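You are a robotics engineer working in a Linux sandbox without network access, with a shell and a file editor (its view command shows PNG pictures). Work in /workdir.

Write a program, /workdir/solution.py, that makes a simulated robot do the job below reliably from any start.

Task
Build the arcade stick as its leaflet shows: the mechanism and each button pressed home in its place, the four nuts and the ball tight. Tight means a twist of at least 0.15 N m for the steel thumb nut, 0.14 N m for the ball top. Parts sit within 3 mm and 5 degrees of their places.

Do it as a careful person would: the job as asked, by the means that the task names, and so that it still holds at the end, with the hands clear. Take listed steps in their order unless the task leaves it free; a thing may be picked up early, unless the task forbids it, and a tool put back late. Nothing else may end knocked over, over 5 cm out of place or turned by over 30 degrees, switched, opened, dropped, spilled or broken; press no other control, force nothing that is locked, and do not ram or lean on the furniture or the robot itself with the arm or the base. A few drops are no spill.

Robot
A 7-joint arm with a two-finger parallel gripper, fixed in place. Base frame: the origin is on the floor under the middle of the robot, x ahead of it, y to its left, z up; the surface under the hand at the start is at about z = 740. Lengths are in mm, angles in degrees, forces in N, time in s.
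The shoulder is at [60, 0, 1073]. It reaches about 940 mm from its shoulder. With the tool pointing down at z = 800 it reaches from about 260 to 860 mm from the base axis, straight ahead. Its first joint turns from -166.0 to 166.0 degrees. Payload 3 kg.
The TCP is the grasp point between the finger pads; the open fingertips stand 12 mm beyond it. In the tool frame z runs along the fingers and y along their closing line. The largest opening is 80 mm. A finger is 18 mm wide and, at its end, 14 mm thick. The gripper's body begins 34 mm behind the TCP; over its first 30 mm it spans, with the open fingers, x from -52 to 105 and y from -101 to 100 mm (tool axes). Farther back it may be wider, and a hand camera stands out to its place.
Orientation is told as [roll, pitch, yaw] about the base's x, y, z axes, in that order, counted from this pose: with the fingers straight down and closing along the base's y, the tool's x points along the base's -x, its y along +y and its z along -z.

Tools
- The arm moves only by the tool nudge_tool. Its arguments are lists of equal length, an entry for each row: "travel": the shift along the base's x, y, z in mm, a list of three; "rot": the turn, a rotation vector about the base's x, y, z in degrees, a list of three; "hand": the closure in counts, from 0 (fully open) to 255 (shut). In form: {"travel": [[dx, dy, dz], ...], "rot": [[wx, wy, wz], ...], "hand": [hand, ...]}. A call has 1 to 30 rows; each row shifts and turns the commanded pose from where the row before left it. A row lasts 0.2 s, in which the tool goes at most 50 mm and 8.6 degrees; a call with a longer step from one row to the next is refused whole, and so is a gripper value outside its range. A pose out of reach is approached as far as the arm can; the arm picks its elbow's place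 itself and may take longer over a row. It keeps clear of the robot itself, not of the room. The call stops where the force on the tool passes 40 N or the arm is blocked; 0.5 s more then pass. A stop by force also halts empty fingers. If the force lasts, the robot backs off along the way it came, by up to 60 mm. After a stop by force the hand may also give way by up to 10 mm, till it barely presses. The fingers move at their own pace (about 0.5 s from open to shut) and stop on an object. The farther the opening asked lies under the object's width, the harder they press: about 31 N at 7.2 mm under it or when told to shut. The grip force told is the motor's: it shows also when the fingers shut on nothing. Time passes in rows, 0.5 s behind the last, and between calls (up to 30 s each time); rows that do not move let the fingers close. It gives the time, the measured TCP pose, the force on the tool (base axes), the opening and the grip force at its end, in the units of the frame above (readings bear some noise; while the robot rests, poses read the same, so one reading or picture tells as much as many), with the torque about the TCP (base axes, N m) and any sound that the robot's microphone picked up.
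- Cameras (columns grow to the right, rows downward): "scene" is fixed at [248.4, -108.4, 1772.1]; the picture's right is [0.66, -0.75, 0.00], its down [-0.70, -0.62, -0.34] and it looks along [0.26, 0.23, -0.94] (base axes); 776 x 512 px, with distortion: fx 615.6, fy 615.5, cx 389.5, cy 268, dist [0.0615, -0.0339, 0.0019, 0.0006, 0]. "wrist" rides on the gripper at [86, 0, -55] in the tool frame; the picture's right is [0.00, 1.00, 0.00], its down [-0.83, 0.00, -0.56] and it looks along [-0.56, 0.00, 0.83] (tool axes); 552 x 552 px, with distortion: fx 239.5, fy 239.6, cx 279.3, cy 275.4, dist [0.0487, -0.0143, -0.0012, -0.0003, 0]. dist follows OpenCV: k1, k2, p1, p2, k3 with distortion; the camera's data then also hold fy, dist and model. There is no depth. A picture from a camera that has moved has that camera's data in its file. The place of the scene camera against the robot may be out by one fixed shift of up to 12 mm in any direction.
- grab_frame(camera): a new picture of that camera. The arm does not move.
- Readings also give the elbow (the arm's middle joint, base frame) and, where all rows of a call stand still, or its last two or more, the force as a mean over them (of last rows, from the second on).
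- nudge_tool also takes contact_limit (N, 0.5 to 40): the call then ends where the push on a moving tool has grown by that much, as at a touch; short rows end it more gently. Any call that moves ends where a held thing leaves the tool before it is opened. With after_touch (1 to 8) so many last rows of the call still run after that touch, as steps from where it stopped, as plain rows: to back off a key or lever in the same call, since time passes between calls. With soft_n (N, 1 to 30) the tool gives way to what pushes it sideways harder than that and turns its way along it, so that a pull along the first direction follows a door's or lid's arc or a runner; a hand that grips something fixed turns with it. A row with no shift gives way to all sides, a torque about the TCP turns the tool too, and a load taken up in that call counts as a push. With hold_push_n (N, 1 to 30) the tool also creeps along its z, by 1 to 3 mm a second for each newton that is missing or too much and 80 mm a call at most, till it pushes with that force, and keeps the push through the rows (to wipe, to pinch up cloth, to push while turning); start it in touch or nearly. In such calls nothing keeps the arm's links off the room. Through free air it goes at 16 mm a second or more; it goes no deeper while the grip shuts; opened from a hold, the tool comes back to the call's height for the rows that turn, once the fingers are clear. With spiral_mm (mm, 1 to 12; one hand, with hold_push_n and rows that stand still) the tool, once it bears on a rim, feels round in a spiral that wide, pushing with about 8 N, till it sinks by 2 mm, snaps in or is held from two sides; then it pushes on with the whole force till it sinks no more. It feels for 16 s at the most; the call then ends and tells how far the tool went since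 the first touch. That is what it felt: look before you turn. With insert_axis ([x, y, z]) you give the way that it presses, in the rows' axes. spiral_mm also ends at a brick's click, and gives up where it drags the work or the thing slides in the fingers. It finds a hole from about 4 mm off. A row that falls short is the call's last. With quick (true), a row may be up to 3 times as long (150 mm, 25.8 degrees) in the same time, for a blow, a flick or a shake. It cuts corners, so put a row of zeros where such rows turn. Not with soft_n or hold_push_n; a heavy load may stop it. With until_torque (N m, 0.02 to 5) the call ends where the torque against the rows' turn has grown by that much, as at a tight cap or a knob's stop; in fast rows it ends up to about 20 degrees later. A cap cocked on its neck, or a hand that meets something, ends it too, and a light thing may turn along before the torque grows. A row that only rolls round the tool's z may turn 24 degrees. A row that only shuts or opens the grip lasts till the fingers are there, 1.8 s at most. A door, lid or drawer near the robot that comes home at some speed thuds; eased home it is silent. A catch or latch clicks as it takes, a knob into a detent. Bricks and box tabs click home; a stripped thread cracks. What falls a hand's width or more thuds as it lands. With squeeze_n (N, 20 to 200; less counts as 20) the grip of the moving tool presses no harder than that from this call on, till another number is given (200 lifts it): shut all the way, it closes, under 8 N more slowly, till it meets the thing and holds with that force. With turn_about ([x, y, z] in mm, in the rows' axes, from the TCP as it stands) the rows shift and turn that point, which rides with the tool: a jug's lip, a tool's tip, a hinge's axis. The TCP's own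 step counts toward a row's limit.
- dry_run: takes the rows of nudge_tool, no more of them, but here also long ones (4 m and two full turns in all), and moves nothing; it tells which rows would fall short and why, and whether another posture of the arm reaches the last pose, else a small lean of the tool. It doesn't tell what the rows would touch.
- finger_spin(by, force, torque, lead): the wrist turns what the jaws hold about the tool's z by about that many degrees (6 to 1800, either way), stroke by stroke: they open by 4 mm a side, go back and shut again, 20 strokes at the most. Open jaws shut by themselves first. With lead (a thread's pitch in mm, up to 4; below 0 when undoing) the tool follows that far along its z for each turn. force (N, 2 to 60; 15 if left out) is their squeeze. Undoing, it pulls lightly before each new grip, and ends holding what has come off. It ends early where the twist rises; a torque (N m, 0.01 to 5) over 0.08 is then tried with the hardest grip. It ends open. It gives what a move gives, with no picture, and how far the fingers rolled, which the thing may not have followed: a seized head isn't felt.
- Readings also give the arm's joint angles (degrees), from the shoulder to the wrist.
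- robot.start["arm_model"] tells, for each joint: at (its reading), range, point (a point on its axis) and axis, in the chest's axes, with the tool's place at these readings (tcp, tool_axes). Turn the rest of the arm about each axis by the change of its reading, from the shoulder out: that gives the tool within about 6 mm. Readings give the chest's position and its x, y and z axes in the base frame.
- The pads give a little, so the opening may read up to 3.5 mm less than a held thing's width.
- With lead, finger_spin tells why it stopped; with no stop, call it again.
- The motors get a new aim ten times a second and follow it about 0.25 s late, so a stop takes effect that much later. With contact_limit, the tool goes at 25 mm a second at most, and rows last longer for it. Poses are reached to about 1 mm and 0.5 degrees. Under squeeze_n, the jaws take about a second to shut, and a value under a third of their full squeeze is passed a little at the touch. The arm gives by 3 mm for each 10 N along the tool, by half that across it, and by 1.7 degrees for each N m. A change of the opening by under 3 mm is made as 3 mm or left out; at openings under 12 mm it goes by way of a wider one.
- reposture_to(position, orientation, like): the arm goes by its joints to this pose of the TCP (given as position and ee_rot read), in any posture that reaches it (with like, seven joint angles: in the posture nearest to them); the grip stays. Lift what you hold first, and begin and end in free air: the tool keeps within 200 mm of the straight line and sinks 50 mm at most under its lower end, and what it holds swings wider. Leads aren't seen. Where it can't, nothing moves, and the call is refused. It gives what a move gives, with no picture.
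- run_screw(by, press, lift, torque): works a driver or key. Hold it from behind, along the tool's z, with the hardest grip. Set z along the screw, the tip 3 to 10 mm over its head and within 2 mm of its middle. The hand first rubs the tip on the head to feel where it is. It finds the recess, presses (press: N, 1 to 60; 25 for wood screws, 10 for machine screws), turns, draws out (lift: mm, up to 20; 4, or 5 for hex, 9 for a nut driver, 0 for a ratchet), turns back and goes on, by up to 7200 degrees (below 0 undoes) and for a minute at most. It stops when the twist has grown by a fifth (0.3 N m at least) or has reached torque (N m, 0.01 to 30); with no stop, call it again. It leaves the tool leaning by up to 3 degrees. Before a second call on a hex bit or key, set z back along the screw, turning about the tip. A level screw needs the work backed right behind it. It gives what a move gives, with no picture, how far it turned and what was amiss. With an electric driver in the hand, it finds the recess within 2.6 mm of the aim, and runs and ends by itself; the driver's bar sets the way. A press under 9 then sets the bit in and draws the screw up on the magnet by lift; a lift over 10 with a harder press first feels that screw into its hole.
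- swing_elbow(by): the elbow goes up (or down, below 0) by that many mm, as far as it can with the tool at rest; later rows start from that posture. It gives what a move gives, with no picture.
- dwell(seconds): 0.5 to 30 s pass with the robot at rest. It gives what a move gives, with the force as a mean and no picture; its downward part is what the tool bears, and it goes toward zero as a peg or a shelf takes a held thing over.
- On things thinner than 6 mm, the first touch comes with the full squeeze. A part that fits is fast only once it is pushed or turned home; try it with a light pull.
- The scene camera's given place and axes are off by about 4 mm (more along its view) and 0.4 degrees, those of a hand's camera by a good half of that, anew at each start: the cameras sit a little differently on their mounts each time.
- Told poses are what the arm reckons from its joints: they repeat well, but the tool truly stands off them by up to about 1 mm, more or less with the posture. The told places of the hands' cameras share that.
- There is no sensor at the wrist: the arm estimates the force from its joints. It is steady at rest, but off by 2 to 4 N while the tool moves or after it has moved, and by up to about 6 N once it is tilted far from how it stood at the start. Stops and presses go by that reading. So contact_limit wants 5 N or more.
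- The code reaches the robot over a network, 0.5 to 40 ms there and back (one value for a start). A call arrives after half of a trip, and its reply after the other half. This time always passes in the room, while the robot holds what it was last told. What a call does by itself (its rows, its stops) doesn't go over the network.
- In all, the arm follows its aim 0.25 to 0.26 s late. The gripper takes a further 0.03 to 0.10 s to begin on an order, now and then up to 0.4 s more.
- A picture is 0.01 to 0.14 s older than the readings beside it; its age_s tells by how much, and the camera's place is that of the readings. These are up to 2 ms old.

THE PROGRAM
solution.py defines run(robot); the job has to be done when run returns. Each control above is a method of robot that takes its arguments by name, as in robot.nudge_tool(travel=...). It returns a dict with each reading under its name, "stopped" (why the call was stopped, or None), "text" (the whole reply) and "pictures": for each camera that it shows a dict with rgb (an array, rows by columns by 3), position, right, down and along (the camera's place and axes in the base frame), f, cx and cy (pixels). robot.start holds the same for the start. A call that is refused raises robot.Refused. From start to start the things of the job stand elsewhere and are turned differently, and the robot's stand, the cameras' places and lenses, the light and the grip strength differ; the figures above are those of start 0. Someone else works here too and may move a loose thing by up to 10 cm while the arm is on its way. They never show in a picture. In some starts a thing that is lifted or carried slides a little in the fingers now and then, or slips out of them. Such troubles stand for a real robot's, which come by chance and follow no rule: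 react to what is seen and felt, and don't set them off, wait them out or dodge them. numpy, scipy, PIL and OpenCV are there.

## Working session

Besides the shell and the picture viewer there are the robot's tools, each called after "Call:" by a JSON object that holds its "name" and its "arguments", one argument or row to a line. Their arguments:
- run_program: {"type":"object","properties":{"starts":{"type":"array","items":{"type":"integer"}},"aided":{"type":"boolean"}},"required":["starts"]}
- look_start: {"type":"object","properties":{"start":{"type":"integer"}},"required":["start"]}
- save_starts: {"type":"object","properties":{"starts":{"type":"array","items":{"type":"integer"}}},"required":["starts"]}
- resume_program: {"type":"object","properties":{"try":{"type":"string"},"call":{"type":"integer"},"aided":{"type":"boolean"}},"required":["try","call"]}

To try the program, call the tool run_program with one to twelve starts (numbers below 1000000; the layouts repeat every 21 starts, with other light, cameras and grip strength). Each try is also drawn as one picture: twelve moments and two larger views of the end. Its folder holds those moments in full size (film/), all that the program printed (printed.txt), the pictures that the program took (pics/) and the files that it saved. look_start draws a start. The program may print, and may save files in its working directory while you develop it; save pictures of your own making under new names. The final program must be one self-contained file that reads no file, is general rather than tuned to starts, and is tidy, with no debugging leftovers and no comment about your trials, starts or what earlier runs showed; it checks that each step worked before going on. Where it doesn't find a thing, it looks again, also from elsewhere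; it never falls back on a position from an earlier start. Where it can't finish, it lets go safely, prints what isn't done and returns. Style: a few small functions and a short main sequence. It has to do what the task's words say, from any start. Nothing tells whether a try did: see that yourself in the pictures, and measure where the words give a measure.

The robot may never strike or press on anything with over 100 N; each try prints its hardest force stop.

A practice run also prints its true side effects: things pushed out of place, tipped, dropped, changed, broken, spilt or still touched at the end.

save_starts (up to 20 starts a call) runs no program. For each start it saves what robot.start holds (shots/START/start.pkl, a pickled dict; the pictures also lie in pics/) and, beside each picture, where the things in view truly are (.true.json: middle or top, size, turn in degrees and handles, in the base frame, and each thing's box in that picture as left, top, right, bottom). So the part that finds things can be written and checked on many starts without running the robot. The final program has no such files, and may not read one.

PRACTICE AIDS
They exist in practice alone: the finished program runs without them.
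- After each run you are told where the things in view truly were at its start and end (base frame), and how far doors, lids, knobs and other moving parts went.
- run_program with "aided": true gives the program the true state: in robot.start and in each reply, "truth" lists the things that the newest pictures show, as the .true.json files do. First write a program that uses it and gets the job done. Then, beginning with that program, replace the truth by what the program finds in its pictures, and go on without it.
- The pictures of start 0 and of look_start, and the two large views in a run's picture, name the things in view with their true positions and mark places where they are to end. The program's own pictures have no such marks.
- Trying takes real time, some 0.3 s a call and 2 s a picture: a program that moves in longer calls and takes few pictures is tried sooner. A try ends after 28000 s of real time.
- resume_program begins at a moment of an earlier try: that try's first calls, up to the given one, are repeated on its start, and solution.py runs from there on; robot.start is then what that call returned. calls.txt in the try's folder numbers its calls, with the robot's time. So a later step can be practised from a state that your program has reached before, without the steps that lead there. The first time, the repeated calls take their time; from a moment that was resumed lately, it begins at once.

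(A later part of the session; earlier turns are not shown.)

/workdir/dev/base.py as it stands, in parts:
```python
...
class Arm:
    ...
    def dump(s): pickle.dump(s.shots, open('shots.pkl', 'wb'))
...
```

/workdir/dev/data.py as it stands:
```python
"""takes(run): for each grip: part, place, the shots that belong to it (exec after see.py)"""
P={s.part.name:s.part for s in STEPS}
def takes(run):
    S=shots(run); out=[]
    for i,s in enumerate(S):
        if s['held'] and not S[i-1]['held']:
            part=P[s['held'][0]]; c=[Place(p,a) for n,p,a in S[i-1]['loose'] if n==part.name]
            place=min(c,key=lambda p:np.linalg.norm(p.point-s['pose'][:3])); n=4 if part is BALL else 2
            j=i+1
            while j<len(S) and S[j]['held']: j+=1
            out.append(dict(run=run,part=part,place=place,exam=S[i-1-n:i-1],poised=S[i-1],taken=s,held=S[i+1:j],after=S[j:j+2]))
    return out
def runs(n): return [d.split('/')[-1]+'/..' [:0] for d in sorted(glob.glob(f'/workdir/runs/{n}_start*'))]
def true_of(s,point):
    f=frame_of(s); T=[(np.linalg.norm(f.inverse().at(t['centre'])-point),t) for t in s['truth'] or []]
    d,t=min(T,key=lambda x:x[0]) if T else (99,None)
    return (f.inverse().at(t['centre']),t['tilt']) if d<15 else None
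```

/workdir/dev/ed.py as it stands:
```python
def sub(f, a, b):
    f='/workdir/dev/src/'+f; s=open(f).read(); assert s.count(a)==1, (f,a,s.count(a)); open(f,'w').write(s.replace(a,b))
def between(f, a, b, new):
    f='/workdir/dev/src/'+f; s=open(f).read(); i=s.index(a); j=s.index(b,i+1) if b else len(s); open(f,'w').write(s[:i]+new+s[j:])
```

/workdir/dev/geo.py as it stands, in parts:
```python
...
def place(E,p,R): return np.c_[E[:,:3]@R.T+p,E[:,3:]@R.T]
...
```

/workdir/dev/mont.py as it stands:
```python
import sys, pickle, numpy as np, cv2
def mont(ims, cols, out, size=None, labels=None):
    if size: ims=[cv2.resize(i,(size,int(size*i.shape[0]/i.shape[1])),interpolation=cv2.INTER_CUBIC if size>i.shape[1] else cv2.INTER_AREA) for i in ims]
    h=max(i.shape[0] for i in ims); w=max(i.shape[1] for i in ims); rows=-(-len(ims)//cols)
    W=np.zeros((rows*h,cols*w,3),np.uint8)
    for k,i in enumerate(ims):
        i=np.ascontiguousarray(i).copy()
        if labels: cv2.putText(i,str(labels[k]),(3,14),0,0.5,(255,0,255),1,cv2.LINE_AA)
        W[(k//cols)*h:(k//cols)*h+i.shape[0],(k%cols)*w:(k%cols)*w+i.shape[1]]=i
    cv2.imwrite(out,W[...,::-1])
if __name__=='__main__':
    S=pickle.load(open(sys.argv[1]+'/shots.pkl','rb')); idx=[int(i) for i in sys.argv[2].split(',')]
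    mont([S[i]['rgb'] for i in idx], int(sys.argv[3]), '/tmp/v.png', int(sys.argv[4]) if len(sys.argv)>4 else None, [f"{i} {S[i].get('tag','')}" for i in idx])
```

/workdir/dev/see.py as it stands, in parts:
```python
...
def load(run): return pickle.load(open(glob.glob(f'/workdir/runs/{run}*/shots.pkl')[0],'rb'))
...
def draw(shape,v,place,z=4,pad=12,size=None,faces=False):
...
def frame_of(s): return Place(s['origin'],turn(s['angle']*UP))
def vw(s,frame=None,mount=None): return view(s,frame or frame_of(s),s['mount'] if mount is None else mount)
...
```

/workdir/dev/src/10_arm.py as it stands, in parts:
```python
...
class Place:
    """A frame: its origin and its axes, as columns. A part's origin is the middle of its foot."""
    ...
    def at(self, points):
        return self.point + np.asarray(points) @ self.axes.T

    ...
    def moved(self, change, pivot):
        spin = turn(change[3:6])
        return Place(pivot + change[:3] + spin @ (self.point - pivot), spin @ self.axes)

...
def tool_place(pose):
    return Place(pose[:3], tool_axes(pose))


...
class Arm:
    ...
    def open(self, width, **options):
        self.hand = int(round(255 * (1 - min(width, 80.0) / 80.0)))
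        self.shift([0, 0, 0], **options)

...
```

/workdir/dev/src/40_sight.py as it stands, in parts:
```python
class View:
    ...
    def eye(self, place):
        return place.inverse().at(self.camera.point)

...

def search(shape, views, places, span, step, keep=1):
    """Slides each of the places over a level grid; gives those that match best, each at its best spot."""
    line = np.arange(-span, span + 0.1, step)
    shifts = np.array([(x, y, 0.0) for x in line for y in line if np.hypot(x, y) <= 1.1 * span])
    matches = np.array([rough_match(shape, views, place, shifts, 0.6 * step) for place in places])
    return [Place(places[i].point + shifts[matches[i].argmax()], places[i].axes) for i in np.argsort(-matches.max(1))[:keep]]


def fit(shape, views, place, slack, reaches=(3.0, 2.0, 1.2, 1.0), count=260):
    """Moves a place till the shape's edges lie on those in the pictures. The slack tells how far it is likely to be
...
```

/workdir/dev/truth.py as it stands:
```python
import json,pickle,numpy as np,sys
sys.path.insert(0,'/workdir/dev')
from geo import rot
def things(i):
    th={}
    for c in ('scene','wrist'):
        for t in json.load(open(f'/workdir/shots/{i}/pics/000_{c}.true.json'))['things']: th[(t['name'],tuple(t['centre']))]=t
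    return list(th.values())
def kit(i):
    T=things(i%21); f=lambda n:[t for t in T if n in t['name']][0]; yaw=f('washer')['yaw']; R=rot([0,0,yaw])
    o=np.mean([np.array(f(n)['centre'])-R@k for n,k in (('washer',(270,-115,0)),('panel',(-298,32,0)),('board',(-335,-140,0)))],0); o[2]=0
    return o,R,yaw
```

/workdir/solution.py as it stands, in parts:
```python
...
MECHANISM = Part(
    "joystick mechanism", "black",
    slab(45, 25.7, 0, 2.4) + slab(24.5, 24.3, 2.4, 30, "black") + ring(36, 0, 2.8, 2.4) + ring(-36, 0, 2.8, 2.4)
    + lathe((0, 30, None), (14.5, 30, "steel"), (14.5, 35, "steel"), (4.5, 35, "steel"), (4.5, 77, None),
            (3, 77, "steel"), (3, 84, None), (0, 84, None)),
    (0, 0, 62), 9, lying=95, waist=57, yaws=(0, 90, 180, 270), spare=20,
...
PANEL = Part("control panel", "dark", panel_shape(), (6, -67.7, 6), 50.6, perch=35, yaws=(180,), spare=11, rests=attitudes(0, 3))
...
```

```bash
cd /workdir; grep -E "^(22[0-9]|23[0-5]) " runs/025_start19/calls.log | cut -c1-250; echo; grep -h -E "spin|last" runs/025_start*/log.txt | cut -c1-140 | awk '{$2="";$3="";$4="";print}' | sed 's/[-0-9.]*\]//' | sort | uniq -c | sort -k1 -n -r | head -50
```

```text
220 343.5 nudge 1  [-115.7  -70.9   84.9] [0.2, 0.1, 90.2] w 32.2 F [-1.5 -0.8  0.9] M [-0.35, -0.02, 0.16] 
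221 404.6 finge 0 {'by': 1800, 'force': 15, 'torque': 0.2, 'lead': 1.0} [-116.1  -70.7   83.5] [-0.7, -0.5, -111.0] w 31.3 F [-0.5 -1.1  0. ] M [-0.14, -0.29, 0.06] 
222 479.5 finge 0 {'by': 1800, 'force': 15, 'torque': 0.2, 'lead': 1.0} [-115.9  -71.    80.7] [-0.5, 1.4, -14.2] w 31.0 F [-0.6 -3.3  0.5] M [-0.11, -0.3, 0.03] the twist at the wrist rose to the torque asked for
223 480.2 nudge 1  [-116.   -71.    82.8] [-0.1, 0.3, -13.8] w 31.0 F [-1.3 -0.4  0.6] M [-0.26, 0.01, 0.17] 
224 481.0 nudge 1  [-116.1  -70.6   81.5] [0.4, 0.1, -14.3] w 31.0 F [-1.  -0.3  0.5] M [-0.26, -0.05, 0.13] 
225 481.7 nudge 1  [-115.9  -70.4   81.5] [-0.4, -0.1, -14.3] w 31.0 F [-0.5 -1.8  1. ] M [-0.26, -0.19, 0.17] 
226 482.6 nudge 1  [-115.9  -71.6   82.6] [0.3, 0.0, -13.8] w 31.0 F [-0.  -1.2  1.1] M [-0.12, -0.26, 0.17] 
227 483.3 nudge 1  [-115.6  -71.1   82.1] [-0.3, 0.2, -14.4] w 31.0 F [-0.6 -1.5  1.6] M [-0.24, -0.19, 0.03] 
228 500.9 finge 0 {'by': 120, 'force': 60, 'torque': 0.3} [-115.3  -72.2   81.5] [-0.1, 0.2, -14.6] w 30.1 F [-0.6 -1.2 -0.1] M [-0.18, -0.09, 0.24] 
229 502.1 nudge 1 {'squeeze_n': 200} [-115.3  -72.2   81.4] [-0.1, 0.2, -14.6] w 33.2 F [-0.6 -1.2  0. ] M [-0.18, -0.09, 0.24] 
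230 503.2 nudge 3  [-115.1  -72.1   98.8] [-0.1, 0.2, -14.6] w 33.2 F [-0.5 -0.8 -0.9] M [-0.12, -0.06, 0.13] 
231 504.5 nudge 3  [-116.3  -70.   159.4] [0.0, 0.2, -14.6] w 33.2 F [-0.  -1.5  0.6] M [-0.11, -0.26, 0.19] 
232 506.9 repos 0  [-116.2  -70.9  159. ] [-0.1, 0.0, 59.1] w 33.2 F [ 1.4 -2.5  1.4] M [-0.01, -0.18, 0.18] 
234 508.6 nudge 5  [ -53.  -185.4  159.2] [-0.1, -0.1, 59.0] w 33.2 F [ 0.2 -0.8 -1.3] M [-0.03, -0.13, 0.32] 
235 513.5 repos 0  [ -53.4 -185.5  159.2] [-0.1, 0.1, -121.0] w 33.2 F [ 1.2 -1.4  0. ] M [-0.05, -0.18, 0.13] 

      9 spin    fingers rolled: 1080.0 | strokes: 7
      9 last    fingers rolled: 120.0 | strokes: 2
      7 last    fingers rolled: 120.0 | strokes: 3
      7 FAILED    call last):
      5 spin    fingers rolled: 1070.0 | strokes: 7
      3 spin    fingers rolled: 1100.0 | strokes: 7
      3 spin    fingers rolled: 1090.0 | strokes: 7
      3 spin    fingers rolled: 1050.0 | strokes: 7
      3 last    fingers rolled: 2.0 | strokes: 2 | stopped: the twist at the wrist rose to the torque asked for
      2 ~   
      2 spin    fingers rolled: 982.0 | strokes: 8 | stopped: the twist at the wrist rose to the torque asked for
      2 spin    fingers rolled: 900.0 | strokes: 6
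      2 spin    fingers rolled: 1060.0 | strokes: 7
      1 spin    heard: pop | fingers rolled: 1070.0 | strokes: 7 | stopped: it has come off its thread and is still held
      1 spin    fingers rolled: 999.0 | strokes: 8 | stopped: the twist at the wrist rose to the torque asked for
      1 spin    fingers rolled: 996.0 | strokes: 9 | stopped: the twist at the wrist rose to the torque asked for
      1 spin    fingers rolled: 996.0 | strokes: 8
      1 spin    fingers rolled: 995.0 | strokes: 9 | stopped: the twist at the wrist rose to the torque asked for
      1 spin    fingers rolled: 981.0 | strokes: 9 | stopped: the twist at the wrist rose to the torque asked for
      1 spin    fingers rolled: 981.0 | strokes: 8 | stopped: the twist at the wrist rose to the torque asked for
      1 spin    fingers rolled: 978.0 | strokes: 8 | stopped: the twist at the wrist rose to the torque asked for
      1 spin    fingers rolled: 970.0 | strokes: 8 | stopped: the twist at the wrist rose to the torque asked for
      1 spin    fingers rolled: 950.0 | strokes: 6
      1 spin    fingers rolled: 930.0 | strokes: 8 | stopped: the twist at the wrist rose to the torque asked for
      1 spin    fingers rolled: 908.0 | strokes: 7
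      1 spin    fingers rolled: 89.0 | strokes: 3 | stopped: the twist at the wrist rose to the torque asked for
      1 spin    fingers rolled: 88.0 | strokes: 4 | stopped: the twist at the wrist rose to the torque asked for
      1 spin    fingers rolled: 822.0 | strokes: 7
      1 spin    fingers rolled: 780.0 | strokes: 8
      1 spin    fingers rolled: 683.0 | strokes: 8
      1 spin    fingers rolled: 676.0 | strokes: 6
      1 spin    fingers rolled: 585.0 | strokes: 7 | stopped: the twist at the wrist rose to the torque asked for
      1 spin    fingers rolled: 543.0 | strokes: 7 | stopped: the twist at the wrist rose to the torque asked for
      1 spin    fingers rolled: 422.0 | strokes: 8 | stopped: the twist at the wrist rose to the torque asked for
      1 spin    fingers rolled: 352.0 | strokes: 4 | stopped: the twist at the wrist rose to the torque asked for
      1 spin    fingers rolled: 334.0 | strokes: 4 | stopped: the twist at the wrist rose to the torque asked for
      1 spin    fingers rolled: 221.0 | strokes: 4 | stopped: the twist at the wrist rose to the torque asked for
      1 spin    fingers rolled: 196.0 | strokes: 4 | stopped: the twist at the wrist rose to the torque asked for
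      1 spin    fingers rolled: 140.0 | strokes: 2 | stopped: the grip shut on nothing
      1 spin    fingers rolled: 1047.0 | strokes: 8
      1 spin    fingers rolled: 1040.0 | strokes: 7
      1 spin    fingers rolled: 1000.0 | strokes: 7
      1 spin     fingers rolled: 992.0 | strokes: 8 | stopped: the twist at the wrist rose to the torque asked for
      1 spin     fingers rolled: 1090.0 | strokes: 7
      1 spin     fingers rolled: 1080.0 | strokes: 7
      1 spin     fingers rolled: 1060.0 | strokes: 7
      1 last    heard: pop | fingers rolled: 0.0 | strokes: 1 | stopped: it has come off its thread and is still held
      1 last    fingers rolled: 59.0 | strokes: 2 | stopped: the twist at the wrist rose to the torque asked for
      1 last    fingers rolled: 37.0 | strokes: 2 | stopped: the twist at the wrist rose to the torque asked for
      1 last    fingers rolled: 1.0 | strokes: 2 | stopped: the twist at the wrist rose to the torque asked for
```

```bash
cd /workdir; ls -la runs/025_start19 | head -30; cat runs/025_start19/printed.txt | head; ls runs/025_start19/film | head -20; du -sh runs; df -h /workdir | tail -1; tail -3 runs/025_start19/calls.txt | cut -c1-300
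```

```text
total 70540
drwxr-xr-x  4 agent agent     4096 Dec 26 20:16 .
drwxr-xr-x 44 agent agent     4096 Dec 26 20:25 ..
-rw-r--r--  1 agent agent    85063 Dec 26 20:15 calls.log
-rw-r--r--  1 agent agent    20932 Jan  1  1970 calls.txt
drwxr-xr-x  2 agent agent     4096 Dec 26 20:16 film
-rw-r--r--  1 agent agent  1589447 Jan  1  1970 film.png
-rw-r--r--  1 agent agent    13653 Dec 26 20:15 log.txt
drwxr-xr-x  2 agent agent    12288 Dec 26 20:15 pics
-rw-r--r--  1 agent agent        0 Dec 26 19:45 printed.txt
-rw-r--r--  1 agent agent 70405481 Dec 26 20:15 shots.pkl
-rw-r--r--  1 agent agent    70943 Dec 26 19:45 solution.py
00_0s.png
01_28s.png
02_90s.png
03_134s.png
04_210s.png
05_294s.png
06_480s.png
07_810s.png
08_1217s.png
09_1501s.png
10_1759s.png
11_2052s.png
1.8G	runs
/dev/vda        252G  3.3G   78G   5% /
881 2050.9 s reposture_to
882 2051.0 s grab_frame
883 2052.2 s nudge_tool
```

```bash
cd /workdir; grep -E "^(83[5-9]|84[0-9]|85[0-6]) " runs/025_start19/calls.log | cut -c1-230; for s in 3 4 6 16 20; do echo "== $s"; awk '/^step/{n=$3" "$4} /lowered|push .*touch/{ if (n ~ /nut|washer|sleeve|ball|board|panel|mech/) print n, $0}' runs/025_start$s/log.txt | cut -c1-150; done
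```

```text
835 1883.7 nudge 1  [-69.6  -4.4 128.4] [-0.1, -0.1, 60.4] w 32.5 F [-0.2 -0.9  0.1] M [-0.04, 0.05, 0.16] 
836 1884.5 nudge 1  [-70.1  -3.8 129.1] [0.5, 0.3, 60.3] w 32.5 F [ 0.2 -1.1  1. ] M [-0.09, -0.16, 0.1] 
837 1885.2 nudge 1  [-69.3  -4.6 128.6] [-0.1, -0.2, 60.9] w 32.5 F [-0.5 -0.3  0.7] M [-0.17, -0.05, 0.2] 
838 1885.9 nudge 1  [-69.3  -4.6 128.4] [-0.1, -0.1, 60.3] w 32.5 F [-0.4 -2.6  0. ] M [-0.05, -0.3, 0.18] 
839 1888.2 nudge 9 {'contact_limit': 6} [-69.2  -4.3 119.3] [0.0, -0.2, 60.4] w 32.5 F [-0.6  1.1  0.2] M [-0.3, -0.07, 0.04] stopped in row 9: the force on the tool changed by as much as was asked; the commanded pos
840 1889.1 nudge 1 {'squeeze_n': 200} [-69.9  -3.6 119.5] [-0.1, -0.2, 60.4] w 44.3 F [-0.5 -1.3  0.4] M [-0.07, -0.09, -0.04] 
841 1891.0 nudge 7  [-69.7  -4.1 156. ] [-0.1, -0.2, 60.3] w 44.3 F [-0.3 -0.4 -0.7] M [0.01, 0.12, 0.0] 
842 1892.3 nudge 1 {'squeeze_n': 200} [-69.7  -4.1 156. ] [-0.1, -0.2, 60.3] w 47.4 F [-0.3 -0.4 -0.7] M [0.0, 0.13, 0.0] 
843 1893.2 nudge 2  [-69.7  -3.9 158. ] [-0.1, -0.2, 60.3] w 47.4 F [-0.7 -2.3 -0.5] M [-0.13, -0.19, -0.02] 
844 1896.1 nudge 12 {'contact_limit': 8} [-69.8  -3.7 118.4] [0.0, 0.3, 60.3] w 47.4 F [ 0.7 -0.1 -0.9] M [0.01, -0.09, 0.11] 
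845 1896.9 nudge 1  [-70.4  -4.4 118.6] [0.0, 0.3, 60.3] w 47.4 F [ 0.2 -0.5 -0.4] M [-0.05, -0.07, -0.02] 
846 1897.6 nudge 1  [-69.6  -3.7 117.5] [0.4, -0.3, 60.4] w 47.4 F [ 0.1 -0.  -0.9] M [0.01, -0.14, 0.08] 
847 1898.3 nudge 1  [-69.7  -4.2 117.5] [-0.1, -0.2, 60.3] w 47.4 F [ 0.5 -0.7  1.2] M [0.02, -0.15, 0.04] 
848 1961.3 finge 0 {'by': 1800, 'force': 15, 'torque': 0.2, 'lead': 1.0} [-69.3  -3.9 116.8] [-0.6, 0.4, -110.3] w 32.5 F [ 0.6 -1.1  0.5] M [-0.06, 0.05, 0.12] it has come off its thread and is still held
849 1962.5 nudge 1  [-70.1  -4.8 114.7] [0.1, 0.1, -110.3] w 46.5 F [-1.2 -0.3  0.5] M [-0.17, -0.11, -0.11] 
850 1963.2 nudge 1  [-69.7  -4.3 114.8] [0.1, 0.1, -110.3] w 46.5 F [-0.8 -1.4  1.2] M [-0.08, -0.36, -0.12] 
851 1964.0 nudge 1  [-69.3  -3.9 114.9] [0.1, 0.1, -110.3] w 46.5 F [-1.4  0.   0.7] M [-0.09, 0.1, 0.13] 
852 1964.7 nudge 1  [-70.1  -3.8 114.9] [0.0, -0.4, -110.3] w 46.5 F [-0.5 -1.4  1.1] M [-0.21, -0.06, 0.19] 
853 1965.4 nudge 1  [-70.8  -4.3 114.9] [0.1, 0.1, -110.3] w 46.5 F [-0.7 -1.7  0.1] M [-0.1, -0.09, 0.15] 
854 1976.3 finge 0 {'by': 120, 'force': 60, 'torque': 0.3} [-69.9  -4.  114.8] [0.4, 0.1, 9.7] w 32.5 F [-0.2 -1.1  1.1] M [-0.12, -0.1, 0.17] it has come off its thread and is still held
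855 1977.3 nudge 1 {'squeeze_n': 200} [-70.   -4.  114.9] [0.4, 0.1, 9.7] w 47.4 F [-0.5 -0.6  1.1] M [-0.14, -0.11, 0.16] 
856 1979.2 nudge 7  [-69.5  -4.2 151.8] [0.4, 0.1, 9.7] w 47.4 F [-0.5 -1.4  0.2] M [-0.08, -0.02, 0.05] 
== 3
joystick mechanism    lowered 1.4 [-0.1  0.6] [-0.1, 0.4, 1.6] True
encoder board    lowered -0.7 [-0.4 -0.4] [-1.3, -2.4, 4.2] False
control panel    lowered 0.1 [ 0.1 -0.2] [0.0, -0.3, -0.3] True
thumb nut    lowered 5.4 [-0.4 -0.2] [1.1, -0.1, 1.8] True
thumb nut    lowered 5.7 [-0.2  0.2] [0.0, 0.7, 3.3] True
thumb nut    lowered 6.9 [-0.9 -0.6] [-0.5, -0.4, 2.2] True
thumb nut    lowered 5.7 [-0.3  0.8] [0.6, 0.3, 1.6] True
== 4
joystick mechanism    lowered 11.1 [ 0.2 -0.1] [0.4, 0.0, 0.6] True
joystick mechanism    push [-70.8  -5.3  81.5] [5.8, 1.6, 6.4] the tool went since the first touch: [-0.8, -0.4, -0.6]
joystick mechanism    lowered 0.7 [-0.9  0.5] [1.9, 0.0, 2.1] True
encoder board    lowered -0.5 [-0.1 -0.3] [0.3, -1.5, 2.9] True
control panel    lowered 0.1 [ 0. -0.] [0.1, -0.5, 1.7] True
thumb nut    lowered 5.7 [ 0.2 -0.1] [-0.5, -0.2, 2.9] True
thumb nut    lowered 5.1 [-0.1 -0.1] [-0.4, 1.4, 1.9] True
thumb nut    lowered 5.4 [ 0.1 -0.7] [0.1, 0.4, 1.1] True
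thumb nut    lowered 5.1 [ 0.1 -0.3] [-0.3, 0.3, 0.7] True
shaft sleeve    lowered -0.2 [ 0.4 -1.1] [-1.1, -3.3, 3.8] True
== 6
joystick mechanism    lowered 1.3 [-0.3  0. ] [0.8, -0.3, 2.2] True
encoder board    lowered -0.5 [-0.2  0.5] [2.0, 0.2, 3.0] True
control panel    lowered -0.2 [ 0.2 -0.1] [0.1, -1.0, 6.4] True
thumb nut    lowered 5.5 [-0.1  0.4] [1.1, -1.1, 1.0] True
thumb nut    lowered 5.0 [-0.2  0.2] [1.2, -0.5, 1.9] True
thumb nut    lowered 5.1 [ 0.7 -0.4] [1.8, -0.2, 1.0] True
thumb nut    lowered 5.6 [-0.5  0.2] [0.7, 0.8, 1.7] True
== 16
joystick mechanism    lowered 7.0 [ 0.3 -0.2] [0.9, 1.7, -2.7] True
joystick mechanism    push [-70.2  -4.2  82.4] [1.2, -0.9, 8.8] the tool went since the first touch: [-0.7, -0.3, -0.4]
joystick mechanism    lowered 0.9 [-0.4 -0.2] [1.4, -1.0, 12.4] False
encoder board    lowered -0.5 [-0.   0.2] [-0.8, 1.6, -0.8] True
control panel    lowered 0.6 [0.1 0.1] [-2.1, 0.4, -2.6] True
thumb nut    lowered 5.5 [-0.   0.2] [0.8, 1.8, -1.7] True
thumb nut    lowered 5.2 [-0.1 -0.3] [-1.9, 2.0, -1.6] True
thumb nut    lowered 4.6 [-0.4 -0.3] [0.0, 0.5, -0.3] True
== 20
joystick mechanism    lowered 1.3 [0.4 1. ] [0.5, -0.6, 2.5] True
encoder board    lowered -0.5 [-0.1  0.7] [0.1, -0.6, 2.6] True
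control panel    lowered 0.8 [-0.6 -0.6] [0.3, 2.1, -0.9] True
thumb nut    lowered 5.2 [-0.   0.5] [1.0, 1.0, 1.3] True
thumb nut    lowered 5.5 [0.2 0.3] [-0.2, 1.3, 1.0] True
thumb nut    lowered 6.1 [-0.3 -0.4] [-0.7, 1.1, 2.7] True
thumb nut    lowered 5.4 [-0.3  0.4] [0.0, 1.0, 3.1] True
shaft sleeve    lowered -0.2 [0.1 0.1] [0.0, 0.9, 1.7] True
```

```bash
cd /workdir; for s in 3 4 6 16 20; do echo "== $s"; grep -E "spin|last|at seat 0.9" runs/025_start$s/log.txt | sed 's/stopped: the twist at the wrist rose to the torque asked for/ROSE/; s/fingers rolled: //; s/strokes: /s/' | awk '{$1=$1};1' | tr '\n' ';' | cut -c1-1100; echo; done; grep -E "^step 16" -A12 runs/025_start19/log.txt | cut -c1-150
```

```text
== 3
spin [-116.6 -71.7 82.8] 1090.0 | s7;spin [-116.1 -71.9 80.8] 996.0 | s8;spin [-116.1 -72.4 80.2] 683.0 | s8;spin [-115.2 -73.1 80.3] 543.0 | s7 | ROSE;last [-116.1 -72.8 81.9] 120.0 | s2;at seat 0.96 [ 0.5 -2.2 0. ] 0.7 -0.0;spin [116. -70.6 80.8] 1070.0 | s7;spin [116.9 -71.8 79.9] 1080.0 | s7;spin [116.5 -71.7 80.1] 676.0 | s6;spin [117.8 -72.7 80.1] 1000.0 | s7;last [115.9 -72.8 81.6] 120.0 | s3;at seat 0.96 [ 0.4 -1.6 0. ] 0.5 -0.0;spin [116.1 69.8 81.5] 1050.0 | s7;spin [115.8 69.6 80.1] 900.0 | s6;spin [116.7 68.9 80.8] 422.0 | s8 | ROSE;last [116.1 69.8 82. ] 120.0 | s3;at seat 0.95 [ 0.4 -0.8 -0.7] 0.6 -0.0;spin [-116.3 69.5 80.6] 140.0 | s2 | stopped: the grip shut on nothing;last [-115.9 70.1 82.2] 120.0 | s2;FAILED Traceback (most recent call last):;

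== 4
spin [-116.6 -71.1 83.2] 1100.0 | s7;spin [-115.1 -71.9 80.9] 1047.0 | s8;spin [-115.6 -71.9 79.9] 585.0 | s7 | ROSE;last [-115.6 -71.5 82.5] 120.0 | s2;at seat 0.97 [ 0.4 -1. 0.6] 0.6 -0.0;spin [116.3 -71.4 82.3] 1080.0 | s7;spin [116.3 -72.1 80. ] 992.0 | s8 | ROSE;last [115.6 -72.5 82.3] 120.0 | s2;at seat 0.98 [-0.1 -1.5 0.3] 1.0 -0.0;spin [116. 69.7 81. ] 1060.0 | s7;spin [117.8 68.7 79.7] 1070.0 | s7;spin [117.1 68.5 79.7] 908.0 | s7;spin [117.4 68.1 79.4] 950.0 | s6;last [116.4 69.4 81.6] 120.0 | s2;at seat 0.98 [ 1. -1.3 0.6] 0.4 -0.0;spin [-114.7 68.4 82.2] 1050.0 | s7;spin [-115.9 68.6 79.7] 1080.0 | s7;spin [-115.9 68.2 79.3] 89.0 | s3 | ROSE;last [-115.7 68.8 82.4] 120.0 | s2;at seat 0.97 [ 0.2 -2. 0.2] 1.0 -0.0;FAILED Traceback (most recent call last):;

== 6
spin [-117.1 -70.3 82.9] 1100.0 | s7;spin [-115.9 -70.9 79.6] 981.0 | s9 | ROSE;last [-115.9 -71.2 82. ] 2.0 | s2 | ROSE;at seat 0.97 [0.3 0.1 0.6] 0.0 0.0;spin [116.1 -71. 83. ] 1080.0 | s7;spin [116.1 -71.2 80.8] 996.0 | s9 | ROSE;last [116.2 -71. 81.9] 1.0 | s2 | ROSE;at seat 0.9 [ 0.2 -0.3 0.2] 0.3 -0.0;spin [116.5 70.5 81.7] 1060.0 | s7;spin [116.4 70.5 79.2] 900.0 | s6;spin [116.6 69.7 79.3] 88.0 | s4 | ROSE;last [116.4 71.3 81.9] 2.0 | s2 | ROSE;at seat 0.95 [-0. -0.6 0.7] 0.7 -0.0;spin [-115.3 70.6 81.1] 1060.0 | s7;spin [-115. 70.4 79.5] 1070.0 | s7;spin [-115.6 70.2 79.6] 196.0 | s4 | ROSE;last [-115.7 70.5 81.9] 2.0 | s2 | ROSE;FAILED Traceback (most recent call last):;

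== 16
spin [-116.2 -71.1 82. ] 1090.0 | s7;spin [-115.8 -71. 80.5] 999.0 | s8 | ROSE;last [-115.8 -71.5 82.6] 120.0 | s2;at seat 0.96 [ 0.1 -0.2 0.4] 0.3 -0.0;spin [116. -71.8 82.2] 1090.0 | s7;spin [116. -72.1 79.8] 970.0 | s8 | ROSE;last [116.5 -72. 82.1] 120.0 | s3;at seat 0.96 [ 0. -1.1 0.4] 0.6 -0.0;spin [116.2 70.6 83.4] 1080.0 | s7;spin [117.3 69.8 82.6] 1080.0 | s7;spin [116.6 69.7 82.9] 221.0 | s4 | ROSE;last [116.3 70.1 82.5] 120.0 | s2;at seat 0.95 [ 0.3 -1.2 0.4] 0.6 -0.0;FAILED Traceback (most recent call last):;

== 20
spin [-116. -70.9 84.8] 1090.0 | s7;spin [-115.9 -71.2 84.9] 930.0 | s8 | ROSE;last [-116.2 -70.5 82.3] 59.0 | s2 | ROSE;at seat 0.96 [ 0.1 -0.7 0.3] 0.8 0.0;spin [116. -71.7 84.2] 1070.0 | s7;spin [115.6 -71.8 84.5] 995.0 | s9 | ROSE;last [115.1 -71.7 82.4] 120.0 | s3;at seat 0.98 [-0.3 -1.5 0.3] 0.5 -0.0;spin [115.9 70.4 83.1] 1050.0 | s7;spin [116.3 70.1 81.9] 982.0 | s8 | ROSE;last [116.2 70.2 82.2] 120.0 | s3;at seat 0.96 [ 0.2 -1.2 1. ] 0.6 0.0;spin [-115.6 71.3 83.6] 1040.0 | s7;spin [-116.3 71. 82.2] 1080.0 | s7;spin [-116. 71.2 82.5] 334.0 | s4 | ROSE;last [-116.3 70.4 82.7] 37.0 | s2 | ROSE;at seat 0.98 [-0. -0.4 0.7] 0.5 0.0;FAILED Traceback (most recent call last):;

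step 16 dust washer call 736 t 1748.9 wall 20:11:57 cpu 50
  examine dust washer 1.02 2 [ 269.3 -116.5   23.5] T0.2 az32 yaw0.0 [-0.5  1.2  0.3]
  take dust washer [ 269.3 -116.5   23. ] T0.0 az-148 yaw0.0 [ 269.3 -116.5   32.    -0.    -0.   120. ]
   poised 0.86 [-0.3  0.5  0. ]
   taken 0.85 [-0.9  0.5 -0.1] [-0.1  0.8  0. ] w 36.3 true [-0.5  0.2  0.1] T0/0
   held 0.83 [-0.3  0.4  0.2] [-0.2 -0.5  0. ] w 36.3 true [-0.5 -0.2  0.5] T0/0
   lowered 4.0 [ 0.3 -0.4] [-1.3, -0.4, 0.5] False
  at seat 0.8 [ 0.1 -1.   0.6] 0.3 0.0
step 17 ball top call 773 t 1799.3 wall 20:12:32 cpu 51
  examine ball top 0.93 4 [493.4 -25.7   2. ] T0.0 az-101 yaw0.2 [-0.4 -1.   0.7]
   ball votes 13.4
  take ball top [492.9 -10.4  15.3] T82.1 az-88 yaw1.6 [493.4 -25.7  17.5   0.  -28.   91.9]
   poised 0.89 [0.1 0.3 0. ]
```

```bash
cd /workdir
cat > /tmp/h.py <<'E'
exec(open('/workdir/dev/see.py').read()); exec(open('/workdir/dev/data.py').read())
import pickle
items=[]
for run in runs('025'):
    for t in takes(run):
        for s in t['held'][:1]:
            tk=t['taken']
            items.append(dict(run=run,name=t['part'].name,prior=(tk['held'][1],tk['held'][2]),shot=s))
pickle.dump(items,open('/tmp/held.pkl','wb')); print(len(items), Counter(i['name'] for i in items))
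E
python3 /tmp/h.py
```

```text
97 Counter({'thumb nut': 27, 'joystick mechanism': 15, 'red button': 10, 'yellow button': 10, 'white button': 9, 'encoder board': 6, 'control panel': 6, 'green button': 5, 'blue button': 3, 'shaft sleeve': 3, 'ball top': 2, 'dust washer': 1})
```

```bash
cd /workdir; python3 - <<'E'
exec(open('dev/ed.py').read())
sub('40_sight.py','''def search(shape, views, places, span, step, keep=1):
    """Slides each of the places over a level grid; gives those that match best, each at its best spot."""
    line = np.arange(-span, span + 0.1, step)
    shifts = np.array([(x, y, 0.0) for x in line for y in line if np.hypot(x, y) <= 1.1 * span])
''','''def search(shape, views, places, span, step, keep=1, plane=(0, 1)):
    """Slides each of the places over a grid; gives those that match best, each at its best spot."""
    line = np.arange(-span, span + 0.1, step)
    shifts = np.array([(u, v) for u in line for v in line if np.hypot(u, v) <= 1.1 * span]) @ np.eye(3)[list(plane)]
''')
E
cat > /tmp/h2.py <<'E'
exec(open('/workdir/dev/see.py').read()); exec(open('/workdir/dev/data.py').read())
import pickle
items=pickle.load(open('/tmp/held.pkl','rb'))
def tv(s): return vw(s,frame_of(s)@tool_place(s['pose']))
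def test(part,views,place):
    _,before,_=fit(part.shape,views,place,(0.5,0.3,0.5,0.3,1,1),(1.2,1.0))
    swings=[place.moved(np.r_[0,0,0,0,a,0],np.zeros(3)) for a in (range(-120,121,6) if part is MECHANISM else range(-30,31,6))]
    c=search(part.shape,views,swings,12,1.5,3,(0,2))
    seen,after,_=max((fit(part.shape,views,p,(1.5,0.5,1.5,0.7,3,2),(2.0,1.2,1.0)) for p in c),key=lambda r:r[1])
    return before,after,seen
def dist(part,a,b): return np.linalg.norm(a.at(part.body)-b.at(part.body),axis=1).mean()
res=[]
t0=time.time()
for it in items:
    part=P[it['name']]; prior=Place(*it['prior']); v=[tv(it['shot'])]
    row=[]
    for ch in ([0]*6,[2,0,0,0,0,0],[-2,0,0,0,0,0],[3.5,0,0,0,0,0],[-3.5,0,0,0,0,0],[0,0,-3,0,0,0],[0,0,-7,0,0,0],[0,0,0,0,12,0]):
        p=prior.moved(np.array(ch,float),np.zeros(3))
        b,a,seen=test(part,v,p)
        row.append((b,a,dist(part,seen,p),dist(part,seen,prior),*(seen.at(part.middle)-prior.at(part.middle))))
    res.append((it['run'],it['name'],it['shot']['pose'][4],np.array(row)))
pickle.dump(res,open('/tmp/res.pkl','wb')); print(time.time()-t0)
E
python3 /tmp/h2.py; cat > /tmp/h3.py <<'E'
import pickle,numpy as np
np.set_printoptions(precision=2,suppress=True,linewidth=170)
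res=pickle.load(open('/tmp/res.pkl','rb'))
import collections
G=collections.defaultdict(list)
for run,name,pitch,r in res: G[name.split()[-1]+('/tilt' if abs(pitch)>8 else '')].append((run,r))
for k,L in G.items():
    R=np.array([r for _,r in L]); gain=R[:,:,1]-R[:,:,0]
    print(k,len(L),'before',np.percentile(R[:,0,0],[0,50]),'gain0',np.sort(gain[:,0])[-3:],'d0',np.percentile(R[:,0,2],[50,100]),'mean shift',R[:,0,4:].mean(0),R[:,0,4:].std(0))
    for thr in (0.1,0.15): print('   det',thr,((gain>thr)&(R[:,:,2]>2)).mean(0))
E
python3 /tmp/h3.py
```

```text
62.950350761413574
mechanism/tilt 9 before [0.63 0.71] gain0 [0.05 0.06 0.15] d0 [1.47 6.71] mean shift [-0.03 -0.13  0.5 ] [1.31 0.48 1.64]
   det 0.1 [0.11 0.33 0.56 0.89 0.78 0.67 1.   1.  ]
   det 0.15 [0.   0.22 0.22 0.89 0.56 0.67 1.   1.  ]
mechanism 6 before [0.7  0.74] gain0 [0.02 0.02 0.03] d0 [4.37 5.8 ] mean shift [-0.63 -0.1   0.74] [0.35 0.32 0.84]
   det 0.1 [0.   0.33 0.   1.   0.67 0.   1.   1.  ]
   det 0.15 [0.   0.   0.   0.67 0.   0.   1.   1.  ]
board 6 before [0.71 0.78] gain0 [-0.01  0.02  0.02] d0 [1.26 1.57] mean shift [-0.02 -0.08 -1.03] [0.72 0.25 0.27]
   det 0.1 [0.   0.67 0.33 1.   1.   0.67 1.   1.  ]
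   det 0.15 [0.   0.67 0.33 1.   0.67 0.5  1.   1.  ]
panel 6 before [0.61 0.79] gain0 [-0.    0.01  0.2 ] d0 [1.07 2.2 ] mean shift [-0.12 -0.16 -0.41] [0.41 0.54 0.57]
   det 0.1 [0.17 1.   0.33 1.   1.   0.83 1.   1.  ]
   det 0.15 [0.17 0.83 0.33 1.   1.   0.67 1.   1.  ]
nut 23 before [0.87 0.93] gain0 [0.02 0.03 0.06] d0 [ 5.73 10.7 ] mean shift [-0.8   0.   -0.42] [5.17 0.52 3.4 ]
   det 0.1 [0.   0.83 0.   1.   0.   0.52 1.   0.91]
   det 0.15 [0.   0.83 0.   1.   0.   0.43 1.   0.91]
button 28 before [0.48 0.81] gain0 [0.01 0.02 0.31] d0 [3.93 8.72] mean shift [-1.78  0.17  1.  ] [2.13 0.46 1.09]
   det 0.1 [0.04 0.46 0.11 0.96 0.82 0.86 1.   0.82]
   det 0.15 [0.04 0.29 0.11 0.86 0.71 0.68 1.   0.61]
button/tilt 9 before [0.68 0.73] gain0 [0.06 0.09 0.09] d0 [2.41 7.97] mean shift [-2.06  0.24  1.06] [1.51 0.35 2.25]
   det 0.1 [0.   0.89 0.   1.   0.33 0.67 1.   0.67]
   det 0.15 [0.   0.78 0.   1.   0.11 0.56 0.89 0.56]
sleeve 3 before [0.91 0.97] gain0 [0.01 0.01 0.03] d0 [5.63 7.7 ] mean shift [-5.08  0.34  2.49] [1.25 0.28 0.91]
   det 0.1 [0.   1.   0.   1.   0.33 1.   1.   1.  ]
   det 0.15 [0.   1.   0.   1.   0.   0.33 1.   1.  ]
washer 1 before [0.78 0.78] gain0 [0.1] d0 [2.64 2.64] mean shift [-2.37  0.78  0.87] [0. 0. 0.]
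   det 0.1 [0. 1. 0. 1. 0. 1. 1. 1.]
   det 0.15 [0. 0. 0. 1. 0. 1. 1. 1.]
top/tilt 1 before [0.96 0.96] gain0 [0.] d0 [4.36 4.36] mean shift [ 0.47  0.18 -0.73] [0. 0. 0.]
   det 0.1 [0. 0. 0. 1. 1. 0. 1. 0.]
   det 0.15 [0. 0. 0. 1. 0. 0. 1. 0.]
top 1 before [0.95 0.95] gain0 [-0.01] d0 [4.42 4.42] mean shift [-0.11  0.58 -1.19] [0. 0. 0.]
   det 0.1 [0. 1. 0. 1. 1. 0. 1. 0.]
   det 0.15 [0. 1. 0. 1. 0. 0. 1. 0.]
nut/tilt 4 before [0.37 0.45] gain0 [0.19 0.23 0.25] d0 [12.46 13.44] mean shift [-6.43 -0.2  10.12] [1.53 0.43 0.81]
   det 0.1 [1.   0.5  0.75 0.5  0.5  0.75 1.   1.  ]
   det 0.15 [1.   0.25 0.5  0.   0.5  0.75 1.   1.  ]
```

```bash
cd /workdir; cat > /tmp/h4.py <<'E'
exec(open('/workdir/dev/see.py').read()); exec(open('/workdir/dev/data.py').read())
import pickle
items=pickle.load(open('/tmp/held.pkl','rb')); res=pickle.load(open('/tmp/res.pkl','rb'))
def tv(s): return vw(s,frame_of(s)@tool_place(s['pose']))
ims=[]
for it,(run,name,pitch,r) in zip(items,res):
    if r[0,1]-r[0,0]>0.12:
        print(run,name,round(pitch),it['shot']['call'],it['shot']['tag'],r[0], it['shot']['width'])
        im=draw(P[name].shape,tv(it['shot']),Place(*it['prior']),size=330,pad=25); ims.append(cv2.resize(im,(330,330)))
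while len(ims)%4: ims.append(ims[0]*0)
cv2.imwrite('/tmp/v.png',np.vstack([np.hstack(ims[i:i+4]) for i in range(0,len(ims),4)])[...,::-1])
E
python3 /tmp/h4.py; grep -A14 -E "^step 6" runs/025_start3/log.txt | cut -c1-170 | tail -3;  grep -E "take thumb|set down|touch|TROUBLE" runs/025_start3/log.txt | tail -14 | cut -c1-170
```

```text
025_start20 thumb nut -24 215 3 [ 0.37  0.6  13.44 13.44 -8.9   0.37 10.03] 19.1
025_start3 thumb nut -24 300 5 [ 0.45  0.7  10.2  10.2  -4.76 -0.82  8.91] 19.1
025_start4 joystick mechanism 63 49 0 [ 0.64  0.79  3.49  3.49  2.79 -0.41 -0.01] 8.4
025_start4 control panel 0 155 2 [ 0.61  0.81  2.2   2.2   0.68 -0.25  0.49] 49.8
025_start4 thumb nut -24 186 3 [ 0.52  0.69 12.93 12.93 -6.31 -0.31 11.15] 19.1
025_start4 thumb nut -24 261 4 [ 0.46  0.65 11.99 11.99 -5.74 -0.03 10.4 ] 19.1
025_start4 white button 0 830 13 [ 0.48  0.79  2.95  2.95  0.03 -0.08  2.94] 25.2
stock 11 missing ['thumb nut']
stock 11 missing ['thumb nut']
stock 11 missing ['thumb nut']
   set down 0 [-199.5 -149.8   68.     0.    78.9  240. ]
   touch 0.1
  take thumb nut [ -29.9 -121.9   10.7] T0.0 az38 yaw0.0 [ -29.9 -121.9   25.7    0.     0.    90. ]
  take thumb nut [ -93.7 -126.2   10.7] T0.0 az37 yaw0.0 [ -93.7 -126.2   25.7   -0.    -0.   -90. ]
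  take thumb nut [  82.6 -109.9   10.7] T0.0 az-173 yaw-0.0 [  82.6 -109.9   27.3   -0.   -24.    90. ]
   set down 0 [  19.9 -140.2   28.     0.   -24.    75. ]
   touch -1.0
  take thumb nut [  20.4 -140.8   10.7] T0.0 az25 yaw-0.0 [  20.4 -140.8   25.7    0.     0.    90. ]
  take thumb nut [  83.4 -144.8   10.7] T0.0 az-174 yaw-0.0 [  83.4 -144.8   25.7   -0.    -0.    90. ]
  TROUBLE no thumb nut was found [330.   -0.1 230.9   0.1  -0.2 -13. ]  32.2
  take thumb nut [ 36.  -85.6  77. ] T90.0 az68 yaw158.1 [ 38.  -80.5  81.    0.    0.   68.1]
  TROUBLE the thumb nut is no longer there [ 37.9 -80.1 110.8   0.1   0.   68.2]  31.9
  take thumb nut [ 49.  -86.1  77. ] T90.0 az68 yaw157.7 [ 51.1 -81.1  81.    0.    0.   67.7]
  TROUBLE the thumb nut is no longer there [ 50.6 -80.8 111.    0.    0.1  67.6]  32.5
```

View /tmp/v.png

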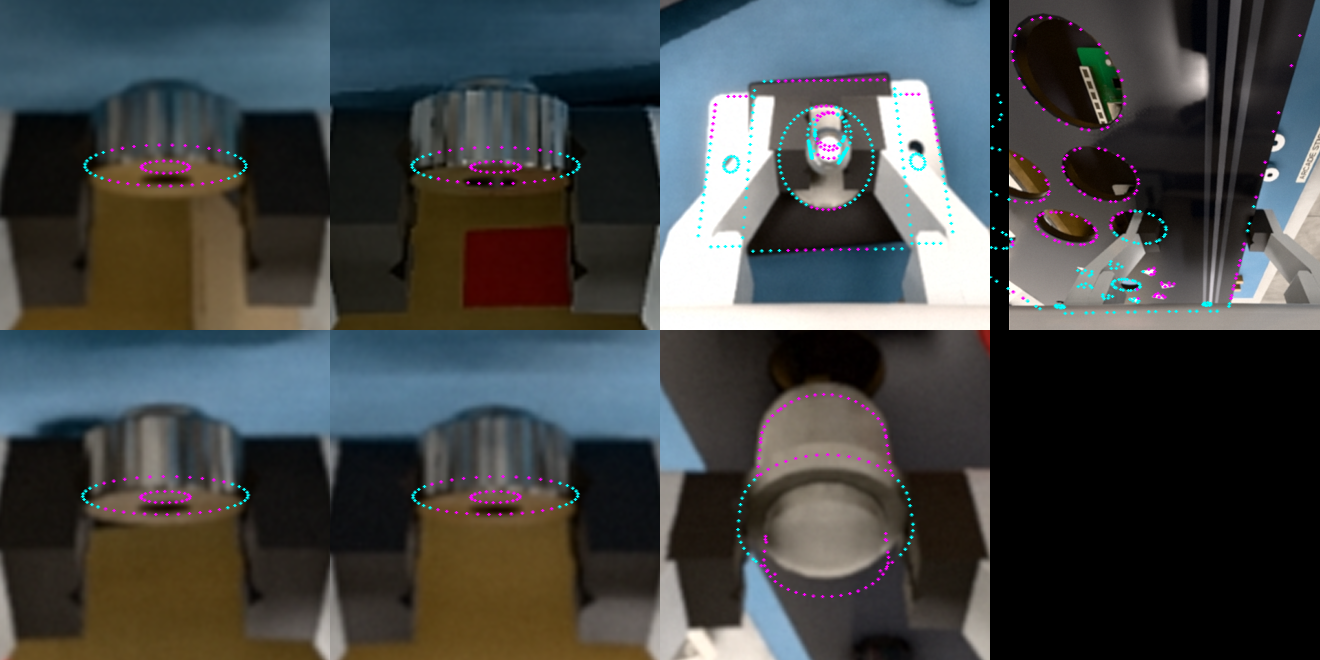

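```bash
cd /workdir; grep -E "^step|taken|held|lowered|touch" runs/025_start4/log.txt | awk '/^step/{s=$2;next}{print s":"$0}' | grep -E "^(0|1|2|13|14|15):" | cut -c1-150
```

```text
0:   taken 0.73 [ 1.6  0.2 -2.5] [-0.4 -0.4 -0.3] w 8.5 true [-0.2  0.  -1.1] T94/95
0:   held 0.74 [ 1.2 -1.1  2. ] [ 1.4  2.  -0.9] w 8.4 true [ 0.7  0.3 -0.6] T4/0
0:   touch 0.4
0:   taken 0.79 [-0.5 -0.2 -0.8] [ 0.  -1.2  0.5] w 8.8 true [ 0.2 -0.1 -0.3] T0/0
0:   held 0.74 [0.2 0.1 0.2] [-0.   2.7 -0.3] w 8.8 true [ 0.1 -0.1 -0.2] T1/0
0:   lowered 11.1 [ 0.2 -0.1] [0.4, 0.0, 0.6] True
0:   push [-70.8  -5.3  81.5] [5.8, 1.6, 6.4] the tool went since the first touch: [-0.8, -0.4, -0.6]
0:   lowered 0.7 [-0.9  0.5] [1.9, 0.0, 2.1] True
1:   taken 0.68 [-1.2 -0.1 -0.9] [-0.2  1.5  0.4] w 15.2 true [ 0.1 -0.2  0.2] T0/0
1:   held 0.64 [-0.8 -0.   0.1] [-0.5 -0.5  0.5] w 15.2 true [-0.1  0.4 -0.4] T0/0
1:   lowered -0.5 [-0.1 -0.3] [0.3, -1.5, 2.9] True
2:   taken 0.76 [ 0.2 -0.6 -1.2] [ 0.1 -0.4  0.5] w 49.9 true [ 0.6 -1.  -0.5] T0/0
2:   held 0.81 [0.5 0.3 1.7] [-2.4  0.3 -0.3] w 49.8 true [ 1.3 -0.1  1.2] T2/0
2:   lowered 0.1 [ 0. -0.] [0.1, -0.5, 1.7] True
13:   taken 0.75 [-2.6  0.1 -1.3] [ 0.  -1.4  0.7] w 25.7 
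13:   held 0.78 [0.6 0.1 1.9] [ 0.  -2.1  0.7] w 25.4 
13:   touch 2.3
13:   taken 0.66 [-0.2 -0.   0.3] [ 0.   6.3 -0.1] w 25.4 
13:   held 0.76 [-1.2  0.1  2.6] [ 0.1  2.7 -0.1] w 25.2 
13:   lowered 14.0 [-0.4  0. ] [-2.0, -0.1, 5.2] False
14:   taken 0.74 [-2.2 -0.3  1.1] [-0.1  8.4 -0.1] w 25.8 
14:   held 0.81 [-0.5 -0.   1. ] [-0.1  1.5 -0. ] w 25.8 
14:   lowered 11.4 [-0.2 -0.2] [0.5, 1.2, 3.5] False
15:   taken 0.98 [-2.   0.1  0.2] [-0.5 -0.1 -0.1] w 12.5 true [ 0.6 -0.1 -0.3] T1/0
15:   held 0.97 [-0.1 -0.2  0.2] [ 0.3  1.4 -0.1] w 12.5 true [-0.1  0.2 -1. ] T0/0
15:   lowered -0.2 [ 0.4 -1.1] [-1.1, -3.3, 3.8] True
```

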